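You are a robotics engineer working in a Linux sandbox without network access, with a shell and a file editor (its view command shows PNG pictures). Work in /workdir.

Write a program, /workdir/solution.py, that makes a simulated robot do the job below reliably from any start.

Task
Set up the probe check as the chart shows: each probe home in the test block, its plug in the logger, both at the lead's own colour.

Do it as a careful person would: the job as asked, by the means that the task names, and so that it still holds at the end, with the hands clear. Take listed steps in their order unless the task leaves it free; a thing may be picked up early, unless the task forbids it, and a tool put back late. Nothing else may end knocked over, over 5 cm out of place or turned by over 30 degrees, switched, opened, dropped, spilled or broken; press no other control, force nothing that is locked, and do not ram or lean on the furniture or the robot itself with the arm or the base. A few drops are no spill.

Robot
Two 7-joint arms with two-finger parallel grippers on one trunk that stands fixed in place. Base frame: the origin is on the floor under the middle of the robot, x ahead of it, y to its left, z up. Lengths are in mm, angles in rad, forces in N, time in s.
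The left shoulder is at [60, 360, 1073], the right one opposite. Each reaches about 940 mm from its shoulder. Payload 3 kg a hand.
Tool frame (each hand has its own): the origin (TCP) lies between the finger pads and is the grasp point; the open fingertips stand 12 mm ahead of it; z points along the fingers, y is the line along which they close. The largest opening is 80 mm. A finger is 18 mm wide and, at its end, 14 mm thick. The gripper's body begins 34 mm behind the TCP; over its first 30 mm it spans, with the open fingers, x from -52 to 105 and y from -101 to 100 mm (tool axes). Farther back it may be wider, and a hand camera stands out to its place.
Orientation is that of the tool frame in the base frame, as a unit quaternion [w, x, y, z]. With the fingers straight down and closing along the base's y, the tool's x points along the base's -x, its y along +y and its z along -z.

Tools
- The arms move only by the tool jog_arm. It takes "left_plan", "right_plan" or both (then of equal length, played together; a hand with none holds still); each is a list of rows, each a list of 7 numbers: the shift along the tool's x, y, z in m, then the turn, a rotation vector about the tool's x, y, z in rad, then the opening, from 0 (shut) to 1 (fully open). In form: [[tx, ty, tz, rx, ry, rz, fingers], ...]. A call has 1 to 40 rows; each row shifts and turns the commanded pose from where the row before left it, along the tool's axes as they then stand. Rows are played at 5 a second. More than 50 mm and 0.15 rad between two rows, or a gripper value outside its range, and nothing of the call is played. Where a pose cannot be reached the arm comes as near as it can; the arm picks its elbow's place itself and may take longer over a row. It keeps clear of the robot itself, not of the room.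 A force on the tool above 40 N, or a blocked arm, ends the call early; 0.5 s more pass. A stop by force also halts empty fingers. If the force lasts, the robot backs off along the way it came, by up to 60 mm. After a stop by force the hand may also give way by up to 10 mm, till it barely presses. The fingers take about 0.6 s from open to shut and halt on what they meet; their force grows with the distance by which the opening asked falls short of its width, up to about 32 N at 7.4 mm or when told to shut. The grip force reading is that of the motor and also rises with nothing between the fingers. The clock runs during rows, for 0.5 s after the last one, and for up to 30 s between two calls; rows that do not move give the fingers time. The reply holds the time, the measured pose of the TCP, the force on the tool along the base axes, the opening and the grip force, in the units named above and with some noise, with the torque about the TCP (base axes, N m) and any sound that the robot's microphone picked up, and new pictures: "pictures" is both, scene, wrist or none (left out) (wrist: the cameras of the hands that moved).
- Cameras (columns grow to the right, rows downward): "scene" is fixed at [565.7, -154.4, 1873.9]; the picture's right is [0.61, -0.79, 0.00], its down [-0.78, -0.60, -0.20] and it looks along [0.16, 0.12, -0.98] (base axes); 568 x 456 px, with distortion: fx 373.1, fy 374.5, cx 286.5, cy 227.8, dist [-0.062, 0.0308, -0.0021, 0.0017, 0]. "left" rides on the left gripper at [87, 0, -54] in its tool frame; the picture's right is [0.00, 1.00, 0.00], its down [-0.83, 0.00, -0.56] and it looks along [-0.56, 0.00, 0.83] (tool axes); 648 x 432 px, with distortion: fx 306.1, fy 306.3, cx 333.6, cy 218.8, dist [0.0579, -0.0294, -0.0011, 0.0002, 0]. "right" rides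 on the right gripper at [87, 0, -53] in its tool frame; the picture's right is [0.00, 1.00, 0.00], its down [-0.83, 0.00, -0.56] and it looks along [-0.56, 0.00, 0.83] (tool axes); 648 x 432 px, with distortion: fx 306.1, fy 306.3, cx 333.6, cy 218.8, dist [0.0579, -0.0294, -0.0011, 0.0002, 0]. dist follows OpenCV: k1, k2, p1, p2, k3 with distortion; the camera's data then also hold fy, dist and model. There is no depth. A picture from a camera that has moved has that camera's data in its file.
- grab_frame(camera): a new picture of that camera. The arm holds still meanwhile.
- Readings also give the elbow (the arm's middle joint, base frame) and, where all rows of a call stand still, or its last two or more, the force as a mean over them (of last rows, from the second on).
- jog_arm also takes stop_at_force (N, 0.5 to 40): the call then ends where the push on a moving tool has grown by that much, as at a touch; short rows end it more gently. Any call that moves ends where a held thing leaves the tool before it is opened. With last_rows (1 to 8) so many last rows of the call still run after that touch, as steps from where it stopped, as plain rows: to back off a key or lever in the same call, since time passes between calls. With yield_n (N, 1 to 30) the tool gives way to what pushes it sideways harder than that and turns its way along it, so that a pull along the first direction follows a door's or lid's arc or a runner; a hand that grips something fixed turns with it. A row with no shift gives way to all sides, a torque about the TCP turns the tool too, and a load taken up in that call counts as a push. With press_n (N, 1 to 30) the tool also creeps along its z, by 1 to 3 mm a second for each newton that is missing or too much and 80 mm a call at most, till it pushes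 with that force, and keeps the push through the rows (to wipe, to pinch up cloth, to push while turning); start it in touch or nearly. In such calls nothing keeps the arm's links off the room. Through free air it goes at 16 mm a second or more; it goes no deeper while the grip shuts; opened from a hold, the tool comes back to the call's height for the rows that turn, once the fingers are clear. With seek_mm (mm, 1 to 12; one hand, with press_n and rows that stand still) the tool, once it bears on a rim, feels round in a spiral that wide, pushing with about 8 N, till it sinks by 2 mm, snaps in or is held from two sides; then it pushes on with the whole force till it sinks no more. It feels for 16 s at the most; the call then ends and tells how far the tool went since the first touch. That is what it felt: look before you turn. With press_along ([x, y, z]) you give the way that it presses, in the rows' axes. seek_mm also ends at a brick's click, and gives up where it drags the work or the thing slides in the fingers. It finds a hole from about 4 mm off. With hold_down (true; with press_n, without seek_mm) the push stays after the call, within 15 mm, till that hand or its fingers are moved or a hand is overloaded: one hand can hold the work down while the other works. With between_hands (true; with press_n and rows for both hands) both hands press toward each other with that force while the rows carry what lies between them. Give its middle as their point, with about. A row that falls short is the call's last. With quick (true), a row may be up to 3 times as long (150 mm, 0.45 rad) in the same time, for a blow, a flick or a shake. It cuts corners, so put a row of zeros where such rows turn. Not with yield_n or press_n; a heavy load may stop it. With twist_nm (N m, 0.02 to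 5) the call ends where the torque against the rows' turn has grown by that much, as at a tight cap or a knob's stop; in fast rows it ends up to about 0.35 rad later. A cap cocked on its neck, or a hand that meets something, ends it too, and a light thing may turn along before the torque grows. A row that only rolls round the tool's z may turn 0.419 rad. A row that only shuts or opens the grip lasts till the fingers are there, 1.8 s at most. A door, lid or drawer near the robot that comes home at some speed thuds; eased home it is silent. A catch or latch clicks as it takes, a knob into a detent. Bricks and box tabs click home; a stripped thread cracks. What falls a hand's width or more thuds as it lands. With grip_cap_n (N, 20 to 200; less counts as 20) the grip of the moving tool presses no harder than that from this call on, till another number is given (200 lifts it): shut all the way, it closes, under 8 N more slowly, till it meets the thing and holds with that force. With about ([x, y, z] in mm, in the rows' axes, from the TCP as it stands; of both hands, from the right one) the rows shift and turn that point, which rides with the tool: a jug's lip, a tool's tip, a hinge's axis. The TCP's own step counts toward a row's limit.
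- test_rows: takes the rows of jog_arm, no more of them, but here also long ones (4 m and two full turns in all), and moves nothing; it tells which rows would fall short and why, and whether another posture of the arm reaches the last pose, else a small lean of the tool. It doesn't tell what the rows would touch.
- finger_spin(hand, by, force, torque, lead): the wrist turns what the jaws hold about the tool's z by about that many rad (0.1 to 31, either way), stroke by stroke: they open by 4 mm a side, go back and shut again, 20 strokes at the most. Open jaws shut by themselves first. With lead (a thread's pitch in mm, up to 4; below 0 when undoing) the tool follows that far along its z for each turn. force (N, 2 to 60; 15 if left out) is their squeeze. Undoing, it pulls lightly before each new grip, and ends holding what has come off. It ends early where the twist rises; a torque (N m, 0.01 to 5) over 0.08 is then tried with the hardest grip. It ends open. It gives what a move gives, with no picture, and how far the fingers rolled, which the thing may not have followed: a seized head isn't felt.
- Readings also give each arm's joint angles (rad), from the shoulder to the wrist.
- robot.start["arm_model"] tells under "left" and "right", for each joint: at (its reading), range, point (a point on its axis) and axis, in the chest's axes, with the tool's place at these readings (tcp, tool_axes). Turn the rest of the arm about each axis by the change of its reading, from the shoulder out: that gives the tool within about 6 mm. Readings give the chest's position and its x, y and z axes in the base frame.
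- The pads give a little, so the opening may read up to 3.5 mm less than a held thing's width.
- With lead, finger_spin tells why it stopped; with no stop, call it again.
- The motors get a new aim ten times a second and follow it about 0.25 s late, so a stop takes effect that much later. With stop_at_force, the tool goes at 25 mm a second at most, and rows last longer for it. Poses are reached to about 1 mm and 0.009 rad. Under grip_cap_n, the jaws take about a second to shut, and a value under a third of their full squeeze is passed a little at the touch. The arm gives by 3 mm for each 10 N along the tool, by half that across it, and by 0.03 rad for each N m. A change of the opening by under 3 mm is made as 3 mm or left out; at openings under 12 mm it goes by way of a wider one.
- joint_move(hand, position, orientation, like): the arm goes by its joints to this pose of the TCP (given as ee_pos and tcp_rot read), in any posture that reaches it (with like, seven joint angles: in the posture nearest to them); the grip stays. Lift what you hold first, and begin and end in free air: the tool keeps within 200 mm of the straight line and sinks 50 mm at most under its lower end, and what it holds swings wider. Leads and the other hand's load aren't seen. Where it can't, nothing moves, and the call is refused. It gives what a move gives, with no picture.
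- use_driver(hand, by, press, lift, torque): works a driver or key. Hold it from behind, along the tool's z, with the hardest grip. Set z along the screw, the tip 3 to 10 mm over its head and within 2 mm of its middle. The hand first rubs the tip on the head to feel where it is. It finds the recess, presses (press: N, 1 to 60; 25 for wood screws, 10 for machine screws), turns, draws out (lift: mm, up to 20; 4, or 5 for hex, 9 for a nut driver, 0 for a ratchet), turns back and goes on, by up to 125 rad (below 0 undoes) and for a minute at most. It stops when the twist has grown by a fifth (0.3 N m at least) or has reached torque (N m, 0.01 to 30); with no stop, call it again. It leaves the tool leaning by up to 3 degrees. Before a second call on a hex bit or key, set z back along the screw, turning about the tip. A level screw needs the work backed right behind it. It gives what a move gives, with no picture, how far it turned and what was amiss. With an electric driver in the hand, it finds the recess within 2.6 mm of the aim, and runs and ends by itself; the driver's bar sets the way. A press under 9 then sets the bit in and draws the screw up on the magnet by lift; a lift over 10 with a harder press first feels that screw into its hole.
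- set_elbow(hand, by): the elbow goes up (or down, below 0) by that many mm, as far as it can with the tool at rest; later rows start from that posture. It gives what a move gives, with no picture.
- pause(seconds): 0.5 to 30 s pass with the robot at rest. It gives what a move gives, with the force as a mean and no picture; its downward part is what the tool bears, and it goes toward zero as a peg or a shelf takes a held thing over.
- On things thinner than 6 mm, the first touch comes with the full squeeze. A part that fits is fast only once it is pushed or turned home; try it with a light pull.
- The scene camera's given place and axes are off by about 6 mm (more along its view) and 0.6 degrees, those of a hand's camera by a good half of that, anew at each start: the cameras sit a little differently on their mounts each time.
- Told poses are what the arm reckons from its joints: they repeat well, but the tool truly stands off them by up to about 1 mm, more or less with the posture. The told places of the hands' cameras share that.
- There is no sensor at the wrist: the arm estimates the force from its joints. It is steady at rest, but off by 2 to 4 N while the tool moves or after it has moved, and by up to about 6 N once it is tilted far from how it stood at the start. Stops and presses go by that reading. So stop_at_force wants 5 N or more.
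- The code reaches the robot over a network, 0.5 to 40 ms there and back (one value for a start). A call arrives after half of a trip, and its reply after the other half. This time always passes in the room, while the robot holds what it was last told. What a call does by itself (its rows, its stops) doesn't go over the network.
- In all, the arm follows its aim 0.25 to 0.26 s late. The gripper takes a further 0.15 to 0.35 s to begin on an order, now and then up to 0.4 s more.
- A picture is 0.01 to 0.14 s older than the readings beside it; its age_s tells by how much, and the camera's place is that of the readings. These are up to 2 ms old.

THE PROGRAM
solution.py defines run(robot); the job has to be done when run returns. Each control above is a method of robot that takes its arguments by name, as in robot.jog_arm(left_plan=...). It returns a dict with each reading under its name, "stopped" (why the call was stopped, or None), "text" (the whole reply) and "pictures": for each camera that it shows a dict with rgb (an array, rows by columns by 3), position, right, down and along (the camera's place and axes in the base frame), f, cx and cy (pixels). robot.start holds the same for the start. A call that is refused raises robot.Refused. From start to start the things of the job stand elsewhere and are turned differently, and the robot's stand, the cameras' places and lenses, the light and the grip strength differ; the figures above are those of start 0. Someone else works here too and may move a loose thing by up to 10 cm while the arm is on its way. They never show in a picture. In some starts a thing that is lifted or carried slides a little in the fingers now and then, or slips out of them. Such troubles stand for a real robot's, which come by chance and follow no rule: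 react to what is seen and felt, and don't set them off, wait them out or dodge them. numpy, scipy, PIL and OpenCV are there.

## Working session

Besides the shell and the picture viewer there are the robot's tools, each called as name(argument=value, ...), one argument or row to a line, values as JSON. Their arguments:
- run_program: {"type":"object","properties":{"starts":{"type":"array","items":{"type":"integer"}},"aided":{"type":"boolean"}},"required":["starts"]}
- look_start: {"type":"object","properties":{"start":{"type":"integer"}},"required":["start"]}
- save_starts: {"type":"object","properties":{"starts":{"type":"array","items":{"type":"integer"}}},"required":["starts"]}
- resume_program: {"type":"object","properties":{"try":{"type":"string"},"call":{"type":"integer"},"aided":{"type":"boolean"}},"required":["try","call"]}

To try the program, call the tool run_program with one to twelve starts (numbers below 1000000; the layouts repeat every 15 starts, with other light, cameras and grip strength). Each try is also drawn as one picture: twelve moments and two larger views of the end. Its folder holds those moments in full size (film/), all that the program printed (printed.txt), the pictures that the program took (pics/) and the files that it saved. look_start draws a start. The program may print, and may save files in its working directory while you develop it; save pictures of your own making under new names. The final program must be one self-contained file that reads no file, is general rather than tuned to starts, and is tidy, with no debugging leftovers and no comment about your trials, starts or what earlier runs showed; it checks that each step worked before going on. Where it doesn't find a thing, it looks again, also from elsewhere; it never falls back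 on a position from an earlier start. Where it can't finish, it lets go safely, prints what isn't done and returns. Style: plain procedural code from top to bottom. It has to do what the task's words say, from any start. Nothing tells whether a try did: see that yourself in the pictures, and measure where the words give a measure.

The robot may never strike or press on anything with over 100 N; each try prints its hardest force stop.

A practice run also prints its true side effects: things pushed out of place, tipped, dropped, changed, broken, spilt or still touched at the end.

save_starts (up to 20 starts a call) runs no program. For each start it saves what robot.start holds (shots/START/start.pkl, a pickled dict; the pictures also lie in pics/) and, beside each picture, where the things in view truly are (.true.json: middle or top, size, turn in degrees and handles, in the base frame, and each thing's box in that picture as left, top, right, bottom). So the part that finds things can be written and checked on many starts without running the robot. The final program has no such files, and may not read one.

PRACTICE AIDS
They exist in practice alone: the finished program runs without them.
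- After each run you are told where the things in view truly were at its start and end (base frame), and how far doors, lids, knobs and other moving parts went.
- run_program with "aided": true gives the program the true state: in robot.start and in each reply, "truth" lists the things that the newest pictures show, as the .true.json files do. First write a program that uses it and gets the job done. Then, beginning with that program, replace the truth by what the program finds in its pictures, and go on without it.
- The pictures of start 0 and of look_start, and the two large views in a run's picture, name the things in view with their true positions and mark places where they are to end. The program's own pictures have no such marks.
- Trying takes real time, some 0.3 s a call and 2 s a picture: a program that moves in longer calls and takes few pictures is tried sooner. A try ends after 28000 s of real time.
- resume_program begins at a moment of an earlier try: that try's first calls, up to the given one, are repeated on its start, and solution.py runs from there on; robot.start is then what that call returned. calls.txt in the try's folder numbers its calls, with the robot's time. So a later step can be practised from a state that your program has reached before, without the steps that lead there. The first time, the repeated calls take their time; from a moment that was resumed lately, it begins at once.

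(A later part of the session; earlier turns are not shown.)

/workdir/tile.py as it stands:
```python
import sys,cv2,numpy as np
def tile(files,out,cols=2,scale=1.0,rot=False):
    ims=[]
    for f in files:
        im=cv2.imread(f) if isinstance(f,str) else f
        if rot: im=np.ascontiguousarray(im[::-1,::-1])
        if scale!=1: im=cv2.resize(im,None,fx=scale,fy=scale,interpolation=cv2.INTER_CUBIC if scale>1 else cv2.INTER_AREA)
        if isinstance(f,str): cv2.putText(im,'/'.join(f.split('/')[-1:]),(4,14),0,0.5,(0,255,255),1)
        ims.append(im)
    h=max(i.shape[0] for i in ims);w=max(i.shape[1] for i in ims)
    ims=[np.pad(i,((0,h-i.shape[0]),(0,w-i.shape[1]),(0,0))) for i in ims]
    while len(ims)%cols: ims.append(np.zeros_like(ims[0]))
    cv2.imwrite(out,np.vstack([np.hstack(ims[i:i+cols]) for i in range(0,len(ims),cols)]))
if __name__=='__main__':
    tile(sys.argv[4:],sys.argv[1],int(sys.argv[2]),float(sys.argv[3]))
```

```bash
cd /workdir && cat dev/p3_pick.py
```

```text
# ---------------------------------------------------------------- finding an end and planning its grasp

PLAN = grid(440, 900, -520, 520, TABLE + 3, 2.0)


def note_wall(view):
    """Records how far back the table is free, before something large and white: the chart."""
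    points = grid(840, 1100, -750, 750, TABLE, 2.0)
    pixels = project(view, points)
    white = (sample(view["shades"]["white"], pixels) > 0.5) & (pixels[..., 1] < 305) & ~hidden(view, points)
    white = cv2.morphologyEx(white.astype(np.uint8), cv2.MORPH_OPEN, np.ones((4, 24), np.uint8))
    white = cv2.morphologyEx(cv2.morphologyEx(white, cv2.MORPH_CLOSE, np.ones((13, 13), np.uint8)), cv2.MORPH_OPEN, np.ones((15, 15), np.uint8))
    front = np.where(white.any(0), points[white.argmax(0), 0, 0], 1100.0)
    world["wall"] = np.minimum(world["wall"], cv2.erode(front[None], np.ones((1, 21), np.uint8))[0])


def seated_pose(kind, colour):
    row = world["rows"][kind]
    return np.r_[socket_place(kind, colour) - ENDS[kind]["half"] * direction(row[3]), row[3], 0.0]


def loose_ends(view, colour):
    """The well seen ends of this lead, leaving out those that are home."""
    ends = [end for end in spot_ends(view, colour) if end["score"] > 1.0 and (end["kind"], colour) not in world["home"]]
    for kind in ENDS:
        if (kind, colour) in world["home"]:
            seat = project(view, seated_pose(kind, colour)[:3])
            size = 25 * view["f"] / np.linalg.norm(seated_pose(kind, colour)[:3] - view["position"])
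            ends = [end for end in ends if np.linalg.norm(project(view, end["pose"][:3]) - seat) > size]
    return ends


def find(view, kind, colour, near):
    """The pose of a loose end of this kind, or of the piece of cord nearest to a place; or None."""
    if kind == "cord":
        return next(iter(cord_pieces(view, colour, near)), None)
    poses = {end["kind"]: end["pose"] for end in loose_ends(view, colour)[::-1]}
    if kind in poses:
        poses[kind], _ = climb(lambda trials: end_score(view, colour, kind, trials), poses[kind], [1, 1, 0, 0.04, 0])
    world["ends"].update({(seen, colour): pose for seen, pose in poses.items()})
    return poses.get(kind)


def look_down(x, y, height, yaw=0.0, hand=None):
    """A view of the table around a place, from the hand on that side."""
    if hand is None:
        hand = "left" if y > 0 else "right"
        hand = OTHER[hand] if world["parked"][hand] and abs(y) < 120 else hand
    use(hand)
    view = look(hand, *route(hand, (np.clip(x, 560, 760), y, TABLE + height), (yaw, -10 * DEG, 0)), opening=80)
    tag("search")  #DEBUG
    return view


def survey(hand, own=None):
    """Looks over the table on this hand's side. Notes where ends lie, and where anything but the own lead does."""
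    best, y = {}, world["rows"]["probe"][1] + 240 * SIDE[hand]
    use(hand)
    for x, z, pitch in ((640, 230, -12), (720, 250, 2))[:1 if own else 2]:
        view = look(hand, *route(hand, (x, y, TABLE + z), (0, pitch * DEG, 0)), opening=80)
        tag("survey")  #DEBUG
        note_wall(view)
        for kind in UNITS:
            fit = fit_row(view, kind)
            if fit and np.linalg.norm(fit[0] - world["rows"][kind]) > 5:
                note("! moved", kind, (fit[0] - world["rows"][kind]).round())  #DEBUG
                world["rows"][kind] = fit[0]
        pixels = project(view, PLAN)
        free = cv2.dilate(view["shades"][own], np.ones((5, 5), np.uint8)) if own else 0.0
        taken = 1.0 - sample(np.maximum(view["bare"], free), pixels, np.nan)
        world["clutter"] = np.where(np.isfinite(taken) & (pixels[..., 1] < 300) & ~hidden(view, PLAN), taken, world["clutter"])
        for colour in COLOURS:
            for end in loose_ends(view, colour):
                if end["score"] > best.get((end["kind"], colour), 0):
                    best[end["kind"], colour], world["ends"][end["kind"], colour] = end["score"], end["pose"]


def likely_place(kind, colour):
    ends = world["ends"]
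    return ends.get((kind, colour), ends.get(("plug", colour), ends.get(("probe", colour), seated_pose(kind, colour))))


def search_end(kind, colour):
    """Looks for an end from one place after another, beginning where it is likely to be. Returns its pose or None."""
    middle, guess = world["rows"]["probe"][1], likely_place(kind, colour)
    side = 1 if guess[1] > middle else -1
    places = [(guess[0] + 10, guess[1], 200, 0)]
    for s in (side, -side):
        places += [(620, middle + 220 * s, 230, 0), (750, middle + 260 * s, 230, 0), (580, middle + 40 * s, 200, 0),
                   (760, middle + 60 * s, 260, 0), (660, middle + 300 * s, 200, -70 * s), (660, middle + 450 * s, 260, 0)]
    for x, y, height, yaw in places:
        pose = find(look_down(x, y, height, yaw * DEG), kind, colour, guess)
        if pose is not None:
            return pose
    return None


def hand_points(openings):
    """Points on the outside of the hand in the tool frame, for each opening; the first eight are the fingertips."""
    body = [(x, y, -35) for x in (-19, -6, 6, 19) for y in np.arange(-88, 89, 16)]
    body += [(x, y, z) for x in (-31, 31) for y in np.arange(-90, 91, 22.5) for z in (-46, -75, -110)]
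    body += [(x, y, z) for x in (-18, 18) for y in (-101, 101) for z in (-45, -75, -110)]
    body += [(x, y, z) for y in (-24, 0, 24) for x, z in ((-52, -45), (-52, -81), (60, -45), (87, -43), (107, -68), (85, -95))]
    fingers = np.array([(x, s * y, z) for z, thick in ((12, 14), (-5, 19), (-22, 25)) for x in (-9, 9) for s in (-1, 1)
                        for y in (0.01, thick)])
    fingers = fingers + np.reshape(openings, (-1, 1, 1)) / 2 * np.sign(fingers) * [0, 1, 0]
    return np.concatenate([fingers, np.broadcast_to(body, (len(fingers), len(body), 3))], 1)


def clearance(positions, angles, openings, beside=None):
    """The least distance from the hand to the block, the logger, the ends that are home, the chart and the table."""
    points = positions[:, None] + hand_points(openings) @ np.swapaxes(orientation(angles), 1, 2)
    boxes = [unit_box(kind) for kind in UNITS]
    for kind, colour in world["home"]:
        if kind != beside:
            size = np.array([ENDS[kind]["half"] + 5, ENDS[kind]["radius"], ENDS[kind]["radius"]])
            axes = row_axes(world["rows"][kind])
            boxes.append((seated_pose(kind, colour)[:3] - 5 * axes[0], axes, size))
    wall = world["wall"][np.clip((points[..., 1] + 750) / 2, 0, 749).astype(int)]
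    least = np.minimum((wall + 0.15 * (points[..., 2] - TABLE) - points[..., 0]).min(1), (points[:, 24:, 2] - TABLE - 12).min(1))
    for middle, axes, half in boxes:
        out = np.abs((points - middle) @ axes.T) - half
        least = np.minimum(least, (np.linalg.norm(np.maximum(out, 0), axis=2) + np.minimum(out.max(2), 0)).min(1))
    return least


def holding_pose(held, centre, heading, roll=0.0):
    """The hand's pose that puts the held end (middle and axis in the tool frame) level at this place and heading."""
    axes = orientation((heading, np.arctan2(held[1][2], -held[1][0]), roll))
    axes = Rotation.from_rotvec(np.cross(axes @ held[1], direction(heading))).as_matrix() @ axes
    angles = Rotation.from_matrix(axes * [-1.0, 1.0, -1.0]).as_euler("ZYX") * [1, -1, 1]
    angles[0] = nearest_turn(angles[0], heading)
    return centre - axes @ held[0], angles


def seating_hand(kind, colour):
    """The hand on the socket's side pushes the end home; the other one steadies the block or the logger."""
    return "left" if world["order"][kind].index(colour) < 4 else "right"


def seating_roll(hand, kind, colour, held, margin=0.0):
    """The least sideways lean with which this hand can put the held end into its socket, or None."""
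    seat = seated_pose(kind, colour)
    if kind == "plug" and hand != seating_hand(kind, colour) or held[1][0] > 0 or not -2 < held[0][2] < 12:
        return None
    for roll in np.array([0, 3, -3, 6, -6]) * DEG:
        position, angles = holding_pose(held, seat[:3], seat[3], roll)
        room = clearance(position[None], angles[None], [18.0], kind)[0]
        if spare_reach(hand, position, angles) > 3 + 3 * margin and room > 0.5 + margin and angles[1] > margin * DEG:
            return roll
    return None


def planned_hold(shift, pitch, depth=7.5):
    axis = np.array([-np.cos(pitch), 0.0, np.sin(pitch)])
    return np.array([0.0, 0.0, depth]) - shift * axis, axis


def clutter_cost(view, kind, pose, positions, angles, openings):
    """How much of other things lies where the fingers would come down, or between them and the end."""
    points = grid(pose[0] - 70, pose[0] + 70, pose[1] - 70, pose[1] + 70, pose[2] - 2, 1.0)
    local = np.abs((points - pose[:3]) @ np.array([direction(pose[3]), direction(pose[3] + np.pi / 2)]).T)
    shape = ENDS.get(kind, CORD)
    own = (local[..., 0] < shape["half"] + 12) & (local[..., 1] < shape["radius"] + 1.5)
    taken = ((sample(view["bare"], project(view, points), 1.0) < 0.5) & ~own).astype(np.uint8)
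    thick = cv2.morphologyEx(taken, cv2.MORPH_OPEN, cv2.getStructuringElement(cv2.MORPH_ELLIPSE, (9, 9)))
    tips = np.array([(x, s * y, 10.0) for x in np.arange(-10, 11, 4) for s in (-1, 1) for y in np.arange(-5, 16, 2.5) + 0.01])
    sides = np.array([s for _ in range(6) for s in (-1, 1) for _ in range(9)])
    tips = tips + openings[:, None, None] / 2 * sides[:, None] * [0, 1, 0]
    spots = (positions[:, None] + tips @ np.swapaxes(orientation(angles), 1, 2) - points[0, 0])[..., [1, 0]]
    return 25 * sample(taken.astype(np.float32), spots).mean(1) + 100 * sample(thick.astype(np.float32), spots).mean(1)


def plan_grasp(kind, colour, pose, view=None):
    """The best way to take an end or a cord that lies at this pose, or None. One that does not allow seating costs more."""
    radius, along = ENDS.get(kind, CORD)["radius"], direction(pose[3], pose[4])
    shifts = {"probe": (1.0, -3.0, 5.0, -7.0), "plug": (-2.5, -5.0, 2.0), "cord": (0.0,)}[kind]
    shift, slant, pitch, roll, turn, gap = combinations(
        shifts, np.arange(-45, 46, 15) * DEG, np.arange(-12, 25, 6) * DEG, np.arange(-8, 9, 4) * DEG, (0, np.pi), (5.0, 2.5)).T
    openings = 2 * radius / np.cos(slant) + 18 * np.tan(np.abs(slant)) + 2 * gap + 6 * (kind == "cord")
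    angles = np.stack([pose[3] + slant + turn, pitch, roll], 1)
    axes, grips = orientation(angles), pose[:3] + shift[:, None] * along
    lowest = (hand_points(openings)[:, :8] @ axes[:, 2, :, None])[..., 0].min(1)
    depth = np.maximum(7.0, (1.0 - radius - lowest) / -axes[:, 2, 2])
    positions = grips - depth[:, None] * axes[:, :, 2]
    room = np.minimum(*(clearance(positions + 2 * UP - back * axes[:, :, 2], angles, openings) for back in (0, 35)))
    cost = np.abs(pitch / DEG - 12) / 10 + (slant / DEG / 18) ** 2 + np.abs(roll / DEG) / 4 + np.abs(shift - shifts[0]) / 8
    cost += (5 - gap) / 4 + 3 * ramp(depth + radius, 16, 19) + 3 * ramp(room, 12, 2) + 1e3 * ((room < 2) | (depth + radius > 19))
    if view is not None:
        cost += clutter_cost(view, kind, pose, positions, angles, openings)
    plans = []
    for hand in SIDE:
        angles[:, 0] = wrist_yaw(hand, positions, angles[:, 0])
        spare, direct = spare_reach(hand, positions, angles), np.zeros(len(cost), bool)
        total = cost + 3 * ramp(spare, 25, 5) + 1e3 * (spare < 5) + ramp(spare, 150, 25)
        if kind == "cord":
            total += np.abs(roll / DEG)
        else:
            for s, p in combinations(shifts, np.unique(pitch[pitch > 0])):
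                if seating_roll(hand, kind, colour, planned_hold(s, p), 2.5) is not None:
                    direct |= (shift == s) & (pitch == p) & (turn == 0)
            total += 14 * ~direct + 2 * (hand != seating_hand(kind, colour))
        i = total.argmin()
        note("plan", hand, round(total[i], 1), "shift", shift[i], "slant", round(slant[i] / DEG), (angles[i] / DEG).round(), "open", round(openings[i]), "depth", round(depth[i], 1), "room", round(room[i]), "spare", round(spare[i]), direct[i])  #DEBUG
        plans.append(dict(cost=total[i], hand=hand, position=positions[i], angles=angles[i].copy(), opening=openings[i],
                          grip=grips[i], pose=pose))
    plan = min(plans, key=lambda p: p["cost"])
    return plan if plan["cost"] < 1e3 else None


def held_pose(hand, held):
    position, angles = tool_pose(hand)
    centre, along = position + orientation(angles) @ held[0], orientation(angles) @ held[1]
    return np.r_[centre, np.arctan2(along[1], along[0]), np.arcsin(along[2])]


def check_hold(hand, kind, held, view):
    """The hold as the hand's own camera shows it, or None if the end is not seen there."""
    pose, share = fit_held(view, kind, held_pose(hand, held))
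    position, angles = tool_pose(hand)
    seen = (pose[:3] - position) @ orientation(angles), direction(pose[3], pose[4]) @ orientation(angles)
    note("hold", seen[0], "yaw", round(seen[1][1] / DEG, 2), "pitch", round(np.arcsin(seen[1][2]) / DEG, 2), "share", round(share, 2))  #DEBUG
    world["held"] = seen  #DEBUG
    return seen if share > 0.6 and holds(hand) else None


def snagged(hand, colour, held, view):
    """Whether the cord of another lead shows across the held probe."""
    pose = held_pose(hand, held)
    axes = np.array([direction(pose[3], pose[4]), direction(pose[3] + np.pi / 2), UP])
    pixels = project(view, pose[:3] + combinations(np.arange(-19, 19, 2), np.arange(-4.5, 5, 1.5), [6.0]) @ axes)
    return any(sample(view["shades"][other], pixels).mean() > 0.05 for other in COLOURS if other not in (colour, "white", "brown"))


def lift_off(hand):
    position, angles = tool_pose(hand)
    move(hand, (position - 50 * orientation(angles)[:, 2], angles), step=15)


def grasp(kind, colour, plan):
    """Looks again from close by, plans anew and shuts the fingers on the end or cord. Returns the plan followed, or None.

    The plan is marked soft if the fingers were slow to come to rest, as on a cord.
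    """
    for _ in range(3):
        if plan is None:
            return None
        hand, back = plan["hand"], -orientation(plan["angles"])[:, 2]
        use(hand)
        view = look(hand, *route(hand, plan["position"] + 85 * back, plan["angles"]), opening=max(plan["opening"], 30))
        tag("hover")  #DEBUG
        pose = find(view, kind, colour, plan["grip"])
        if pose is None:
            view = look_down(plan["grip"][0] + 10, plan["grip"][1], 180, hand=hand)
            pose = find(view, kind, colour, plan["grip"])
        if pose is None:
            return None
        note("hover", pose)  #DEBUG
        before, plan = plan, plan_grasp(kind, colour, pose, view)
        if plan and plan["hand"] == hand and np.linalg.norm(plan["grip"] - before["grip"]) < 25:
            break
    else:
        return None
    position, angles, back = plan["position"], plan["angles"], -orientation(plan["angles"])[:, 2]
    turning = abs(tool_pose(hand)[1][0] - angles[0]) > 50 * DEG or np.linalg.norm(tool_pose(hand)[0] - position) > 120
    way = route(hand, position + 85 * back, angles) if turning else []
    move(hand, *way, (position + 60 * back, angles), opening=plan["opening"], step=30)
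    move(hand, (position + 22 * back, angles), step=20, rest=2)
    began = move(hand, (position - (kind == "cord") * 1.5 * UP, angles), step=5, rest=1, stop_at_force=9)["t"]
    return dict(plan, soft=move(hand, opening=0, rest=4)["t"] - began > 4.0)


def take(kind, colour, pose):
    """Grasps the end at this pose and lifts it, unless a cord is caught with it. Returns the hand and the hold, or None."""
    plan = grasp(kind, colour, plan_grasp(kind, colour, pose))
    if plan is None:
        return None
    hand, pose = plan["hand"], plan["pose"]
    position, angles = tool_pose(hand)
    axes = orientation(angles)
    along = direction(pose[3], pose[4]) @ axes
    axis = unit(along * [1, 0, 1])
    held = ((plan["grip"] - position) @ axes * [1, 0, 1] + ((pose[:3] - plan["grip"]) @ axes @ along) * axis, axis)
    world["held"] = held  #DEBUG
    if holds(hand) and not plan["soft"]:
        view = look(hand, (position - 20 * axes[:, 2], angles), (position - 20 * axes[:, 2] + 40 * UP, angles), step=15)
        tag("lifted")  #DEBUG
        held = (check_hold(hand, kind, held, view) if axis[0] < 0 else None) or held
        if holds(hand) and not (kind == "probe" and snagged(hand, colour, held, view)):
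            return hand, held
        if holds(hand):
            move(hand, (position - 20 * axes[:, 2], angles), (position + UP, angles), step=5, stop_at_force=8)
    note("! refused", plan["soft"], world["reading"][hand + "_opening"])  #DEBUG
    move(hand, opening=plan["opening"], rest=3)
    lift_off(hand)
    return None
```

```bash
cd /workdir && sed -n 1,420p dev/p4_seat.py
```

```text
# ---------------------------------------------------------------- laying a lead out

def hanging(hand, points, height):
    """The pose of the hand from which a lead hangs down over each point."""
    points = np.asarray(points, float)
    yaw = bearing(hand, points)
    far = ramp(np.hypot(points[..., 0] - 60.0, points[..., 1] - 360.0 * SIDE[hand]), 550, 810)
    positions = points[..., :2] + (58 - 18 * far)[..., None] * direction(yaw)[..., :2]
    return (np.concatenate([positions, np.full_like(yaw, TABLE + height)[..., None]], -1),
            np.stack(np.broadcast_arrays(yaw, (20 + 33 * far) * DEG, 0.0), -1))


def clear_spot(cost):
    """The place on the table where this cost and the clutter are least, well back from the table's edge."""
    taken, ahead = world["clutter"].astype(np.float32), PLAN[..., 0] - world["rows"]["probe"][0]
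    thick = cv2.morphologyEx(taken, cv2.MORPH_OPEN, np.ones((4, 4), np.uint8))
    cost = cost + 30 * cv2.GaussianBlur(taken + 3 * thick, (0, 0), 12) + 2 * ramp(ahead, -80, -130) + 100 * (ahead < -125)
    note("spot", PLAN[np.unravel_index(cost.argmin(), cost.shape)], cost.min().round(1))  #DEBUG
    return PLAN[np.unravel_index(cost.argmin(), cost.shape)]


def plug_spot(colour, spare):
    """A clear place for the plug on its socket's side, well out but within the cord's reach and the hand's spare reach."""
    side, row, seat = SIDE[seating_hand("probe", colour)], world["rows"]["probe"], seated_pose("probe", colour)
    x, out, away = PLAN[..., 0] - row[0], side * (PLAN[..., 1] - row[1]), np.linalg.norm(PLAN - seat[:3] + [30, 0, 0], axis=2)
    cost = 3 * ramp(out, 240, 150) + 1.5 * ramp(out, 400, 100) + 8 * ramp(away + 0.25 * x, 240, 320) + 2 * ramp(away, 190, 120)
    cost += 4 * ramp(x, 0, 80) * ramp(out, 270, 200) + 100 * ((out < 60) | (away > 320) | (spare < 5))
    return np.r_[clear_spot(cost)[:2], TABLE + ENDS["plug"]["radius"], 35 * DEG * side, 0.0]


def lay_out(hand, colour):
    """Hoists the lead clear of the others by its probe and lays the plug down on its socket's side."""
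    position, angles = tool_pose(hand)
    along = direction(35 * DEG * SIDE[seating_hand("probe", colour)])
    spot = plug_spot(colour, spare_reach(hand, *hanging(hand, PLAN + 25 * along, 500)))
    plug = world["ends"].get(("plug", colour), position)
    start, landing = np.array([min(plug[0], 790), plug[1]]), spot[:3] + 25 * along
    over = [hanging(hand, [min(start[0], 660), start[1]], 500)] if hand != seating_hand("probe", colour) else []
    legs = [(22, 0, [([*position[:2], TABLE + 130], angles), ([min(position[0], 760), position[1], TABLE + 220], angles),
                     hanging(hand, start, 400), hanging(hand, start, 500)]),
            (20, 3, over + [hanging(hand, landing, 500)]),
            (14, 0, [hanging(hand, landing, 410), hanging(hand, landing - 90 * along, 330)]),
            (20, 0, [([*(seated_pose("probe", colour)[:2] - [80, 0]), TABLE + 150], (0, 12 * DEG, 0))])]
    for step, rest, path in legs:
        if move(hand, *path, step=step, rest=rest)["stopped"] or not holds(hand):
            return False
        if FILM: film(hand)  #DEBUG
    world["ends"]["plug", colour] = spot
    return True


def put_down(hand, kind, colour, held):
    """Lays the held end where it can be taken well."""
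    pose = seated_pose(kind, colour)
    pose = np.r_[pose[:3] - 55 * direction(pose[3]), pose[3], 0.0]
    if kind == "plug":
        pose = plug_spot(colour, spare_reach(hand, PLAN + 12 * UP, np.array([0.0, 12 * DEG, 0.0])) - 15)
    turned = np.pi * (held[1][0] > 0)
    for turn in np.array([0, 30, -30, 60, -60, 90, -90]) * DEG:
        angles = np.array([wrist_yaw(hand, pose[:3], pose[3] + turn + turned), 12 * DEG, 0.0])
        position = np.r_[(pose[:3] - orientation(angles) @ held[0])[:2], TABLE + 15.5]
        if spare_reach(hand, position, angles) > 5:
            break
    use(hand)
    move(hand, *route(hand, position + 30 * UP, angles, TABLE + 130), step=20)
    move(hand, (position, angles), step=5, rest=1, stop_at_force=8)
    move(hand, opening=23, rest=3)
    lift_off(hand)
    world["ends"][kind, colour] = np.r_[pose[:2], TABLE + ENDS[kind]["radius"], pose[3] + turn, 0.0]


def tug(kind, colour):
    """Pinches the cord near an end that cannot be found or taken, and draws it out into the open."""
    end, row = likely_place(kind, colour), world["rows"]["probe"]
    anchor = next((seated_pose(k, colour)[:3] - 30 * direction(row[3]) for k in ENDS if (k, colour) in world["home"]), None)
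    for x, y in (end[:2], (end[0] - 80, end[1]), (680, row[1] + 220), (680, row[1] - 220)):
        view = look_down(x, y, 230)
        pieces = [p for p in cord_pieces(view, colour, end) if anchor is None or np.linalg.norm(p[:3] - anchor) > 50]
        plans = [plan for plan in (plan_grasp("cord", colour, piece, view) for piece in pieces[:16]) if plan]
        if plans:
            break
    else:
        return
    plan = grasp("cord", colour, min(plans, key=lambda plan: plan["cost"] + np.linalg.norm(plan["grip"] - end[:3]) / 20))
    if plan is None:
        return
    hand, pinch, angles = plan["hand"], plan["grip"], plan["angles"]
    out = np.sign(pinch[1] - row[1]) * (PLAN[..., 1] - row[1])
    gain = np.linalg.norm(PLAN - end[:3], axis=2) - np.linalg.norm(pinch - end[:3])
    cost = 8 * ramp(gain, 150, 0) + np.linalg.norm(PLAN - pinch, axis=2) / 80 + 8 * ramp(out, 240, 140)
    cost += 100 * ((spare_reach(hand, PLAN + 20 * UP, angles) < 20) | (out < 0))
    if anchor is not None:
        cost += 100 * (np.linalg.norm(PLAN - anchor, axis=2) > max(np.linalg.norm(pinch - anchor) + 40, 170))
    spot, height = clear_spot(cost), max(TABLE + 100, pinch[2] + 40)
    start = plan["position"] - 25 * orientation(angles)[:, 2]
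    move(hand, (start, angles), ([*start[:2], height], angles), ([*spot[:2], height], angles), (spot + 30 * UP, angles), step=12)
    look(hand); tag("tugged")  #DEBUG
    move(hand, opening=30, rest=3)
    lift_off(hand)
    world["ends"][kind, colour] = np.r_[(spot + end[:3]) / 2, 0.0, 0.0]


# ---------------------------------------------------------------- pushing an end home

def bear_down(hand, kind):
    """Presses down with the hand, and a little against the way that the ends are pushed in. Returns whether it bears."""
    way = unit(-UP - 0.25 * row_axes(world["rows"][kind])[0]) @ orientation(tool_pose(hand)[1])
    return move(hand, rest=7, press_n=26, press_along=way.tolist(), hold_down=True)[hand + "_wrist_force"][2] > 15


def steady(hand, kind, colour):
    """Presses down on the block or the logger with shut fingers, leaning away from the hand at the socket."""
    side, row = SIDE[hand], world["rows"][kind]
    axes = row_axes(row)
    for apart, pitch, back in ((142, 0, 28), (150, 0, 18), (165, 0, 18), (182, 12, 18), (182, 24, 18)):
        along = min(side * (socket_place(kind, colour) - row[:3]) @ axes[1] + apart, 128)
        angles = np.array([row[3], pitch * DEG, -side * np.interp(along, [-10, 70, 128], [28, 33, 43]) * DEG])
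        tips = hand_points([0.0])[0, :8] @ orientation(angles).T
        position = row[:3] + [back, side * along, UNITS[kind]["top"]] @ axes - tips[tips[:, 2] < tips[:, 2].min() + 1].mean(0)
        if clearance((position + 10 * UP)[None], angles[None], [0.0])[0] > 7 and spare_reach(hand, position, angles) > 12:
            break
    note("steady", position, apart, pitch, back, spare_reach(hand, position, angles))  #DEBUG
    world["parked"][hand], away = False, -orientation(angles)[:, 2]
    move(hand, *route(hand, position + 80 * away, angles), (position + 10 * UP + 6 * side * axes[1], angles), opening=0, rest=1)
    move(hand, (position + 4 * UP, angles), (position - 6 * UP, angles), step=4, stop_at_force=7)
    return bear_down(hand, kind) and abs(tool_pose(hand)[0][2] - position[2]) < 5


def stand_back(hand):
    position, angles = tool_pose(hand)
    move(hand, (position + 20 * UP, angles), (position + 20 * UP - 90 * orientation(angles)[:, 2], angles), step=20)


def before_socket(hand, kind, colour, held, depth, rise=0.0):
    """The hand's pose that puts the tip of the held end this deep into its socket."""
    seat, roll = seated_pose(kind, colour), seating_roll(hand, kind, colour, held) or 0.0
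    centre = seat[:3] + (depth - ENDS[kind]["pin"]) * direction(seat[3]) + (ENDS[kind]["aim"] + rise) * UP
    return holding_pose(held, centre, seat[3], roll)


def tip_offset(hand, kind, colour, held):
    """Where the held end's tip is from the mouth of its socket: in, to the left, up."""
    pose = held_pose(hand, held)
    tip = pose[:3] + (ENDS[kind]["half"] + ENDS[kind]["pin"]) * direction(pose[3], pose[4])
    return row_axes(world["rows"][kind]) @ (tip - socket_place(kind, colour) - ENDS[kind]["aim"] * UP)


def shifted(hand, kind, shift):
    """The hand's present pose, shifted along the axes of the row of sockets."""
    position, angles = tool_pose(hand)
    return position + np.asarray(shift) @ row_axes(world["rows"][kind]), angles


def felt(hand, kind):
    return row_axes(world["rows"][kind]) @ world["reading"][hand + "_wrist_force"]


def see_row(hand, kind, *path, **options):
    """Moves the hand and sees anew where the sockets are. Returns the view."""
    view = look(hand, *path, **options)
    fit = fit_row(view, kind)
    note("row", fit and (fit[0] - world["rows"][kind], len(fit[1][0])))  #DEBUG
    if fit:
        world["rows"][kind] = fit[0]
    return dict(view, row_seen=bool(fit))


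def sight(hand, kind, held, *path, **options):
    """Moves the held end and sees anew where the sockets are and how it is held. Returns the hold."""
    return check_hold(hand, kind, held, see_row(hand, kind, *path, **options)) or held


def bring(hand, kind, colour, held):
    """Carries the held end to a place above and before its socket. Returns the hold."""
    high = before_socket(hand, kind, colour, held, -30, 65)
    lane = socket_place("probe", colour) + [-90, 40 * SIDE[hand], 0]
    path = route(hand, [*lane[:2], high[0][2] + 15], high[1], high[0][2] + 15) if kind == "plug" else route(hand, *high, TABLE + 110)
    view = see_row(hand, kind, *path, high, step=22)
    tag("high")  #DEBUG
    world["located"] = view["row_seen"] or see_row(hand, kind, shifted(hand, kind, [-10, 0, 50]), step=20)["row_seen"]
    return (check_hold(hand, kind, held, view) if view["row_seen"] else None) or held


def can_seat(hand, kind, colour, held):
    return world["located"] and holds(hand) and seating_roll(hand, kind, colour, held) is not None


def draw_back(hand, kind, colour, held):
    depth = tip_offset(hand, kind, colour, held)[0]
    if depth > -15 and holds(hand):
        move(hand, shifted(hand, kind, [-18 - depth, 0, 0]), step=5)


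def enter(hand, kind, colour, held):
    """Lines the held end up and puts its tip into the socket. Returns whether it is in, and the hold."""
    for aim in ((0, 0), (0, 0.9), (0, -0.9), (0.9, 0), (-0.9, 0)):
        draw_back(hand, kind, colour, held)
        path = [before_socket(hand, kind, colour, held, -24, rise) for rise in (25, 0)]
        path = path if tip_offset(hand, kind, colour, held)[2] > 25 else []
        for depth in (-15, -12, -12):
            held = sight(hand, kind, held, *path, before_socket(hand, kind, colour, held, depth), step=10)
            tag("near")  #DEBUG
            path, askew = [], held_pose(hand, held)[3:] - [world["rows"][kind][3], 0.0]
            note("offset", tip_offset(hand, kind, colour, held), askew / DEG)  #DEBUG
            if not can_seat(hand, kind, colour, held):
                return False, held
            if np.abs(askew).max() < 0.9 * DEG:
                break
        held = sight(hand, kind, held, shifted(hand, kind, [-8, *aim] - tip_offset(hand, kind, colour, held)), step=4)
        tag("near")  #DEBUG
        for depth in (-5, -2):
            if not holds(hand):
                return False, held
            note("offset", tip_offset(hand, kind, colour, held))  #DEBUG
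            move(hand, shifted(hand, kind, [depth, *aim] - tip_offset(hand, kind, colour, held)), rest=1)
        offset = tip_offset(hand, kind, colour, held)
        note("offset", offset)  #DEBUG
        held = sight(hand, kind, held, shifted(hand, kind, ([6, *aim] - offset) * [1, 0.5, 0.5]), step=3, stop_at_force=18)
        tag("entered")  #DEBUG
        note("entered", tip_offset(hand, kind, colour, held))  #DEBUG
        if not holds(hand) or tip_offset(hand, kind, colour, held)[0] > 2.5:
            return holds(hand), held
    return False, held


def push(hand, kind, colour, held):
    """Pushes the end on, giving way sideways, while the other hand bears down. Returns whether it snapped home."""
    shape, calm = ENDS[kind], felt(hand, kind) * [kind == "probe", 0.5, 0.5]
    aside = np.array([0.0, np.clip((shape["half"] + shape["pin"]) * held_pose(hand, held)[4], -2.0, 2.0)])
    nudges = [(0.0, -1.2), (0.0, 2.4), (0.9, -1.2), (-1.8, 0.0)]
    move(hand, shifted(hand, kind, [0.0, *aside]))
    for _ in range(36):
        depth, force = tip_offset(hand, kind, colour, held)[0], felt(hand, kind) - calm
        if depth > shape["pin"] + 8 or force[0] < -26 or not holds(hand):
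            break
        if depth < shape["free"] - 5.5 and force[0] < -11:
            if not nudges:
                break
            note("! catch", round(depth))  #DEBUG
            move(hand, shifted(hand, kind, [-7, 0, 0]), shifted(hand, kind, [-7, *nudges.pop(0)]), rest=1)
            continue
        if felt(OTHER[hand], kind)[2] < 15:
            bear_down(OTHER[hand], kind)
        aside = np.clip(0.12 * (force[1:] - np.clip(force[1:], -1.5, 1.5)), -0.7, 0.7)
        step = [4.5 if depth < shape["free"] - 2 else 3.0, *aside]
        if "snap" in move(hand, shifted(hand, kind, step), step=3.2, rest=1)["text"]:
            note("pushed", tip_offset(hand, kind, colour, held))  #DEBUG
            return True
    note("not snapped", tip_offset(hand, kind, colour, held))  #DEBUG
    return False


def seat(hand, kind, colour, held):
    """Pushes the held end home while the other hand steadies the unit. Returns whether it snapped, and the hold."""
    if not steady(OTHER[hand], kind, colour):
        stand_back(OTHER[hand])
        held = sight(hand, kind, held)
        steady(OTHER[hand], kind, colour)
    snapped = tip_offset(hand, kind, colour, held)[0] > ENDS[kind]["free"] + 4 and push(hand, kind, colour, held)
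    for _ in range(3):
        if snapped or not holds(hand):
            break
        entered, held = enter(hand, kind, colour, held)
        if not entered:
            break
        snapped = push(hand, kind, colour, held)
        if not snapped:
            held = sight(hand, kind, held)
            tag("deep"); note("! deep", tip_offset(hand, kind, colour, held)[0].round())  #DEBUG
    if snapped:
        move(hand, opening=18.5, rest=3)
    draw_back(hand, kind, colour, held)
    stand_back(OTHER[hand])
    return snapped, held


def hand_over(hand, kind, colour, held):
    """Leaves the end standing loosely in its socket, for the hand on that side to take. Returns the hold."""
    entered, held = enter(hand, kind, colour, held)
    if entered:
        move(hand, shifted(hand, kind, [13.5 - tip_offset(hand, kind, colour, held)[0], 0, 0]), step=3, stop_at_force=8)
        note("! left", tip_offset(hand, kind, colour, held)[0].round())  #DEBUG
        move(hand, opening=22, rest=3)
    draw_back(hand, kind, colour, held)
    return held


def view_socket(kind, colour):
    """Looks at the end's socket with the hand on its side. Returns how far the end stands out and its pose, or None."""
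    hand = seating_hand(kind, colour)
    use(hand)
    for out, rise in ((15, 55), (0, 95)):
        position, angles = before_socket(hand, kind, colour, planned_hold(0.0, 12 * DEG), ENDS[kind]["pin"] - out, rise)
        way = route(hand, position, angles) if np.linalg.norm(tool_pose(hand)[0] - position) > 50 else [(position, angles)]
        seen = in_socket(see_row(hand, kind, *way, opening=50), kind, colour)
        tag("socket")  #DEBUG
        if seen:
            return seen
    return None


def retake(kind, colour, out, pose):
    """Takes hold of an end that stands part way in its socket. Returns the hand and the hold, or None."""
    hand, behind = seating_hand(kind, colour), kind == "probe" and out > 20
    held = planned_hold(-6.5 if behind else -2.5, 12 * DEG)
    angles = np.array([pose[3], 12 * DEG + pose[4], seating_roll(hand, kind, colour, held) or 0.0])
    position, back = pose[:3] - orientation(angles) @ held[0], -orientation(angles)[:, 2]
    move(hand, (position + 40 * back, angles), (position + 22 * back, angles), opening=21 if behind else 18.5, step=20, rest=2)
    move(hand, (position, angles), step=5, rest=1, stop_at_force=9)
    move(hand, opening=0, rest=4)
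    world["held"] = held  #DEBUG
    held = check_hold(hand, kind, held, see_row(hand, kind))
    tag("retaken")  #DEBUG
    if held and can_seat(hand, kind, colour, held):
        return hand, held
    move(hand, opening=19, rest=3)
    lift_off(hand)
    return None


# ---------------------------------------------------------------- the job

def deliver(hand, kind, colour, held):
    """Seats the held end or hands it over; puts it down if neither works. Returns whether it snapped home."""
    snapped = False
    if can_seat(hand, kind, colour, held) and hand == seating_hand(kind, colour):
        snapped, held = seat(hand, kind, colour, held)
    elif can_seat(hand, kind, colour, held):
        held = hand_over(hand, kind, colour, held)
    if holds(hand):
        put_down(hand, kind, colour, held)
        return False
    world["ends"][kind, colour] = np.r_[tool_pose(hand)[0], 0.0, 0.0]
    if world["grip"][hand] == 0:
        note("LOST", kind, colour)  #DEBUG
        move(hand, opening=18.5, rest=3)
    lift_off(hand)
    return snapped


def connect(kind, colour):
    """Finds an end, takes it and seats it, trying again where a step fails. Returns whether it is home."""
    laid = any((other, colour) in world["home"] for other in ENDS)
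    pose, snapped, misses = world["ends"].get((kind, colour)), False, 0
    for _ in range(10):
        if not locate_units():
            return False
        at_socket = (kind, colour) in world["ends"] and np.linalg.norm((world["ends"][kind, colour] - seated_pose(kind, colour))[:3]) < 45
        standing = view_socket(kind, colour) if at_socket else None
        if standing[0] < HOME if standing else snapped:
            return True
        if standing:
            taken = retake(kind, colour, *standing)
        else:
            pose = search_end(kind, colour) if pose is None or at_socket else pose
            taken = None if pose is None else take(kind, colour, pose)
            misses = 0 if taken else misses + 1
            if misses and (misses > 1 or pose is None or plan_grasp(kind, colour, world["ends"][kind, colour]) is None):
                tug(kind, colour)
        pose, snapped = None, False
        if taken:
            hand, held = taken
            if not standing and not laid and held[1][0] < 0:
                laid = lay_out(hand, colour)
            if not standing and can_seat(hand, kind, colour, held):
                held = bring(hand, kind, colour, held)
            snapped = deliver(hand, kind, colour, held)
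    return snapped


def inspect():
    """Looks at all sockets once more, and strikes off the ends that are not home after all."""
    for hand in SIDE:
        for kind in UNITS:
            use(hand)
            position = world["rows"][kind][:3] + [-30, 60 * SIDE[hand], 130]
            view = see_row(hand, kind, *route(hand, position, (0, 0, 0)), opening=80)
            tag("after")  #DEBUG
            for colour in world["order"][kind]:
                if (kind, colour) in world["home"] and seating_hand(kind, colour) == hand:
                    standing = in_socket(view, kind, colour)
                    standing = standing if standing and standing[0] < HOME else view_socket(kind, colour)
                    if not standing or standing[0] >= HOME:
                        note("! not home", kind, colour)  #DEBUG
                        world["home"].remove((kind, colour))
                        world["ends"][kind, colour] = seated_pose(kind, colour)


def get_ready():
    """Finds the block and the logger, calibrates both hands' cameras and finds the leads. Returns whether that worked."""
    if resumed(): return True  #DEBUG
    if not locate_units():
        return False
    for hand in SIDE:
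        if not (calibrate(hand) or calibrate(hand)):
            return False
        survey(hand)
    return True


def turn_of(colour):
    """Probes in front of the block come first, before seated ones cover them; the others follow from near to far."""
    row = world["rows"]["probe"]
    back, aside, _ = row_axes(row) @ (world["ends"].get(("probe", colour), np.full(3, 1e4))[:3] - row[:3])
    return (0, abs(aside)) if back < 0 and abs(aside) < UNITS["probe"]["width"] + 50 else (1, back)


def set_up():
    """All probes first; then the plugs the other way round, so that each cord comes off the top."""
    if not get_ready():
        return
    colours = sorted(COLOURS, key=turn_of)
    colours = world.setdefault("colours", colours)[:LIMIT]  #DEBUG
    for _ in range(2):
        for colour in colours:
            if world["located"] and ("probe", colour) not in world["home"]:
                begin("probe", colour)  #DEBUG
                survey(seating_hand("probe", colour), colour)
```

```bash
cd /workdir && sed -n 421,900p dev/p4_seat.py
```

```text
                if connect("probe", colour):
                    world["home"].append(("probe", colour))
        begin("survey", "")  #DEBUG
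        if PROBES_ONLY: return  #DEBUG
        for hand in SIDE:
            survey(hand)
        for colour in [colour for kind, colour in reversed(world["home"]) if kind == "probe"]:
            if world["located"] and ("plug", colour) not in world["home"]:
                begin("plug", colour)  #DEBUG
                if connect("plug", colour):
                    world["home"].append(("plug", colour))
        begin("check", "")  #DEBUG
        inspect()
        if len(world["home"]) == 2 * len(colours) or not world["located"]:
            return


def let_go(hand):
    """Lowers whatever the hand still holds onto the table, opens the hand and takes it aside."""
    if holds(hand):
        use(hand)
        above = world["rows"]["probe"][:3] + [-70, 230 * SIDE[hand], 0]
        move(hand, shifted(hand, "probe", [-45, 0, 0]), *route(hand, above, (0, 12 * DEG, 0)), step=15)
        move(hand, opening=30, rest=3)
    park(hand)


def run(robot):
    world.update(robot=robot, reading=robot.start, grip={hand: 1.0 for hand in SIDE}, parked={hand: False for hand in SIDE},
                 fix={hand: np.zeros(6) for hand in SIDE}, table={}, located=False, home=[], ends={},
                 wall=np.full(750, 1100.0), clutter=np.ones(PLAN.shape[:2]))
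    try:
        set_up()
    except robot.Refused as refusal:
        print("Stopped, as a move was refused:", refusal)
    for hand in sorted(SIDE, key=holds):
        let_go(hand)
    if not world["located"]:
        print("The sockets of the test block and the logger could not be found.")
    undone = [f"{colour} {kind}" for colour in COLOURS for kind in ENDS if (kind, colour) not in world["home"]]
    print("Not home: " + ", ".join(undone) if undone else "All probes and plugs are home.")
```

```bash
cd /workdir && ls runs | tail -30; ls runs/019_start41; cat dev/s.sh dev/notes.sh; cat dev/view.py; cat dev/t_snag.py
```

```text
016_start30
016_start31
016_start32
016_start33
016_start36
016_start38
016_start42
016_start44
017_start34
017_start45
018_start35
018_start37
018_start39
018_start40
018_start41
018_start43
018_start49
018_start60
019_start41
019_start46
019_start47
019_start48
019_start51
019_start53
019_start57
019_start59
020_start51
021_start51
022_start51
023_start51
calls.txt
film
film.png
joints.pkl
log.pkl
notes.txt
pics
printed.txt
solution.py
state.pkl
#!/bin/bash
python dev/sum.py "$@" | grep -Ev "^[0-9]+@[0-9]+ (probe [a-z]+: h spot\S+( R\?)*( e[4-7] ! left 1[2-4].0 o2[4-8].[05]( R\?)*)? st( R\?)* e[4-7] SNAP(39|4[0-2]) o-?[01].[05]|plug [a-z]+: h st( R\?)* e[4-7] SNAP1[3-6] o-?[01].[05]|survey :|check :( o-?[012].[05]){16})$" | cut -c1-${W:-400}
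#!/bin/bash
# notes.sh run from to [width]
awk -F'[][]' -v a=$2 -v b=$3 '$2>=a && $2<=b' $1/notes.txt | grep -v "plan .* 10[0-9][0-9]\.[0-9] shift" | sed -E 's/stops so far: [0-9]+, the hardest at [0-9]+ N( \| )?//; s/the force on the tool changed by as much as was asked.*/TOUCH/; s/ +/ /g; s/\[ /[/g; s/ \]/]/g; s/array//' | cut -c1-${4:-210}
import sys,pickle,cv2,numpy as np
sys.path.insert(0,'/workdir')
from tile import tile
# view.py run cols scale filter...   filter: tag[:kind[:colour]] or call number
L=pickle.load(open(sys.argv[1]+'/log.pkl','rb'))
ims=[]
for l in L:
    job=l['job'] or ('','')
    ok=False
    for f in sys.argv[4:]:
        if f.isdigit(): ok|=l['call']==int(f)
        else:
            p=(f.split(':')+['',''])[:3]
            ok|=(l.get('tag') in p[0].split(',')) and (not p[1] or job[0]==p[1]) and (not p[2] or job[1] in p[2].split(','))
    if ok:
        im=np.ascontiguousarray(np.asarray(l['pic']['rgb'])[:,:,::-1]).copy()
        cv2.putText(im,f"{l['call']} {l.get('tag')} {job[0]} {job[1]} {l['hand']}",(4,20),0,0.7,(0,255,255),2)
        ims.append(im)
print(len(ims))
tile(ims,'/workdir/pics/a.png',int(sys.argv[2]),float(sys.argv[3]))
import pickle,glob,sys,numpy as np,re
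src=''.join(open(f'dev/{n}.py').read() for n in('p1_look','p2_move','p3_pick','p4_seat'))
exec('\n'.join(l for l in src.split('\n') if not l.endswith('#DEBUG')))
sys.path.insert(0,'/workdir')
from tile import tile
res=[]
pts=combinations([9.0],np.arange(-12,12.1,1.0),np.arange(-6,12.1,1.0))
for run in sorted(glob.glob('runs/01[5-9]*')+glob.glob('runs/02*')):
    try: L=pickle.load(open(run+'/log.pkl','rb'))
    except Exception as e: continue
    for l in L:
        if l.get('tag')=='lifted':
            v=add_shades(plain_view(l['pic'],l['fix']),l['table'])
            p,a=l['pose']; R=orientation(a)
            kind,colour=l['job']
            held=l['held']
            sh=ENDS[kind]
            side=np.array([0,1.0,0]); top=np.cross(held[1],side); top*=-np.sign(top[2])
            g=np.array([held[0]+s*held[1]+sh['radius']*(np.cos(t)*top+np.sin(t)*side) for s in np.linspace(-sh['half']+2,sh['half']-3,15) for t in np.linspace(-1,1,7)])
            pads=combinations([9.0],[-11,-10,-9,-8,-7,7,8,9,10,11],np.arange(-6,11.1,1.0))
            pads=np.r_[pads,combinations(np.arange(-7,9,2.0),[-11,-10,-9,-8,-7,7,8,9,10,11],[-7.0])]
            px=project(v,p+np.r_[g,pads]@R.T)
            sg={c:sample(v['shades'][c],px[:len(g)]).mean() for c in COLOURS if c!=colour}
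            sp={c:sample(v['shades'][c],px[len(g):]).mean() for c in COLOURS if c!=colour}
            im=np.ascontiguousarray(np.asarray(l['pic']['rgb'])[:,:,::-1]).copy()
            im=cv2.resize(im[250:420,240:430],None,fx=2,fy=2)
            if len(res)%40==0:
                for q in px: cv2.circle(im,(int(2*(q[0]-240)),int(2*(q[1]-250))),0,(0,255,255),1)
            res.append((run[5:],l['call'],l['job'],sg,sp,im))
pickle.dump(res,open('/tmp/snag.pkl','wb'))
```

View /workdir/start0/pics/000_scene.png

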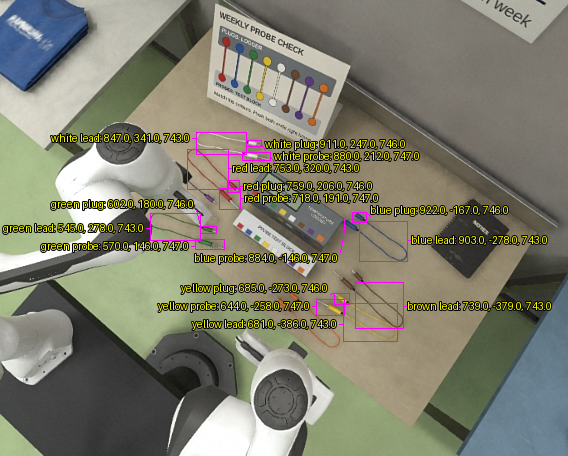

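```bash
cd /workdir && ls runs/019_start46/film; dev/s.sh runs/019*; cat runs/019_start46/printed.txt | head -20
```

```text
00_0s.png
01_47s.png
02_103s.png
03_149s.png
04_216s.png
05_344s.png
06_482s.png
07_750s.png
08_878s.png
09_1030s.png
10_1267s.png
11_1426s.png
## runs/019_start41
55@147 probe green: h ! refused False 12.6 h ! refused False 12.6 h F4081 spot[578,332],4.4 h spot[580,226],2.6 st e6 SNAP41 o-1.0
553@1319 plug green: h spot[694,260],1.3 h st e5 SNAP15 o-0.5
590@1411 plug yellow: h spot[678,254],4.0 h st e5 SNAP15 o0.0
## runs/019_start46
## runs/019_start47
111@272 probe green: h ! refused False 12.4 h ! refused False 12.6 h spot[588,394],2.6 h spot[574,304],3.4 st e6 SNAP41 o-1.0
444@1060 plug blue: h spot[708,284],0.6 h st e5 SNAP15 o-0.5
## runs/019_start48
222@529 probe brown: h spot[692,-178],1.0 st H? e5 SNAP41 o-0.5
425@1014 plug brown: reach432 h spot[688,-110],14.4 THUD457 h h h spot[568,-118],14.0 h ! refused False 17.8 h spot[770,-180],7.0 h st H? e5 SNAP15 o0.5
558@1416 plug yellow: h spot[594,-60],17.4 h ! refused False 1.6 h spot[668,268],15.5 DROP586 h ! refused False 2.4 h spot[614,240],18.7 h st e5 SNAP15 o0.5
636@1638 plug purple: h spot[758,-154],2.8 h st H? e5 SNAP15 o-0.5
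698@1790 plug green: h h st e5 SNAP16 o-0.5
726@1863 check : R? o35.0? R? o1.5? R? o26.0? ! not home probe red o21.5? R? o-2.0? R? o0.5? ! not home probe blue o35.0? R? o35.0? R? o35.0? ! not home probe green o17.0? R? o21.5? R? o5.5? ! not home probe yellow o-0.5 o-1.0 o-1.0 o-0.5 R? o35.0? R? o32.0? R? o35.0? ! not home probe white o33.5? R? o31.5? o18.0? ! not home probe brown o19.5? o24.0? o6.0? ! not home probe purple o20.0? o-1.5 o-0.
746@1925 probe green: o-0.5
749@1939 probe purple: o-0.5
752@1951 probe yellow: o-1.0
755@1964 probe red: o0.0
757@1973 probe brown: o0.0
760@1984 probe white: h reach776 h reach793 h reach810 h reach827 h
## runs/019_start51
147@352 probe yellow: h spot[658,176],1.5 e6 ! left 14.0 o26.5 o26.5 o26.5 st F40194 R? DROP199 h H? R? R? F40212
227@570 survey : ! moved probe [114. -39. 0. -0.]
233@600 check : reach235 R? o0.5? F40236 R? o2.5? F40238 R? o3.0? ! not home probe green R? o-0.5? F40243 R? o-2.0? R? o34.0? ! not home probe purple o29.0? R? o34.5? F40247 R? o33.0? ! not home probe orange
## runs/019_start53
57@153 probe yellow: h spot[576,256],3.2 e6 ! left 14.0 o25.0 st e6 F40101 SNAP43 o-0.5
279@659 probe blue: h spot[678,198],3.8 e7 ! left 13.0 o25.0 st e6 SNAP38 o0.5
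333@787 probe white: h spot[664,-212],4.0 e5 ! left 14.0 o26.0 o25.5 st e7 SNAP40 o-0.5
583@1390 plug green: h st e5 SNAP14 o-2.0
## runs/019_start57
108@257 probe green: h ! refused False 12.2 reach124 h F40133 spot[688,440],2.4 reach142 h spot[676,430],2.3 h spot[650,204],1.9 st e5 SNAP41 o-1.0
429@1019 plug blue: h spot[738,224],0.9 h st e6 SNAP16 o-0.5
545@1289 plug yellow: h spot[724,172],4.5 F40552 F40553 THUD554 h spot[724,172],4.5 F40563 h st e5 SNAP13 o1.0
## runs/019_start59
19@62 probe orange: h spot[582,-298],2.0 st F4033 e6 SNAP41 o0.0
271@634 probe white: h spot[672,-160],3.7 e6 ! left 14.0 o26.0 st e7 SNAP43 o-1.0
325@751 probe blue: h spot[652,224],6.4 h st e6 SNAP39 o1.0
All probes and plugs are home.
```

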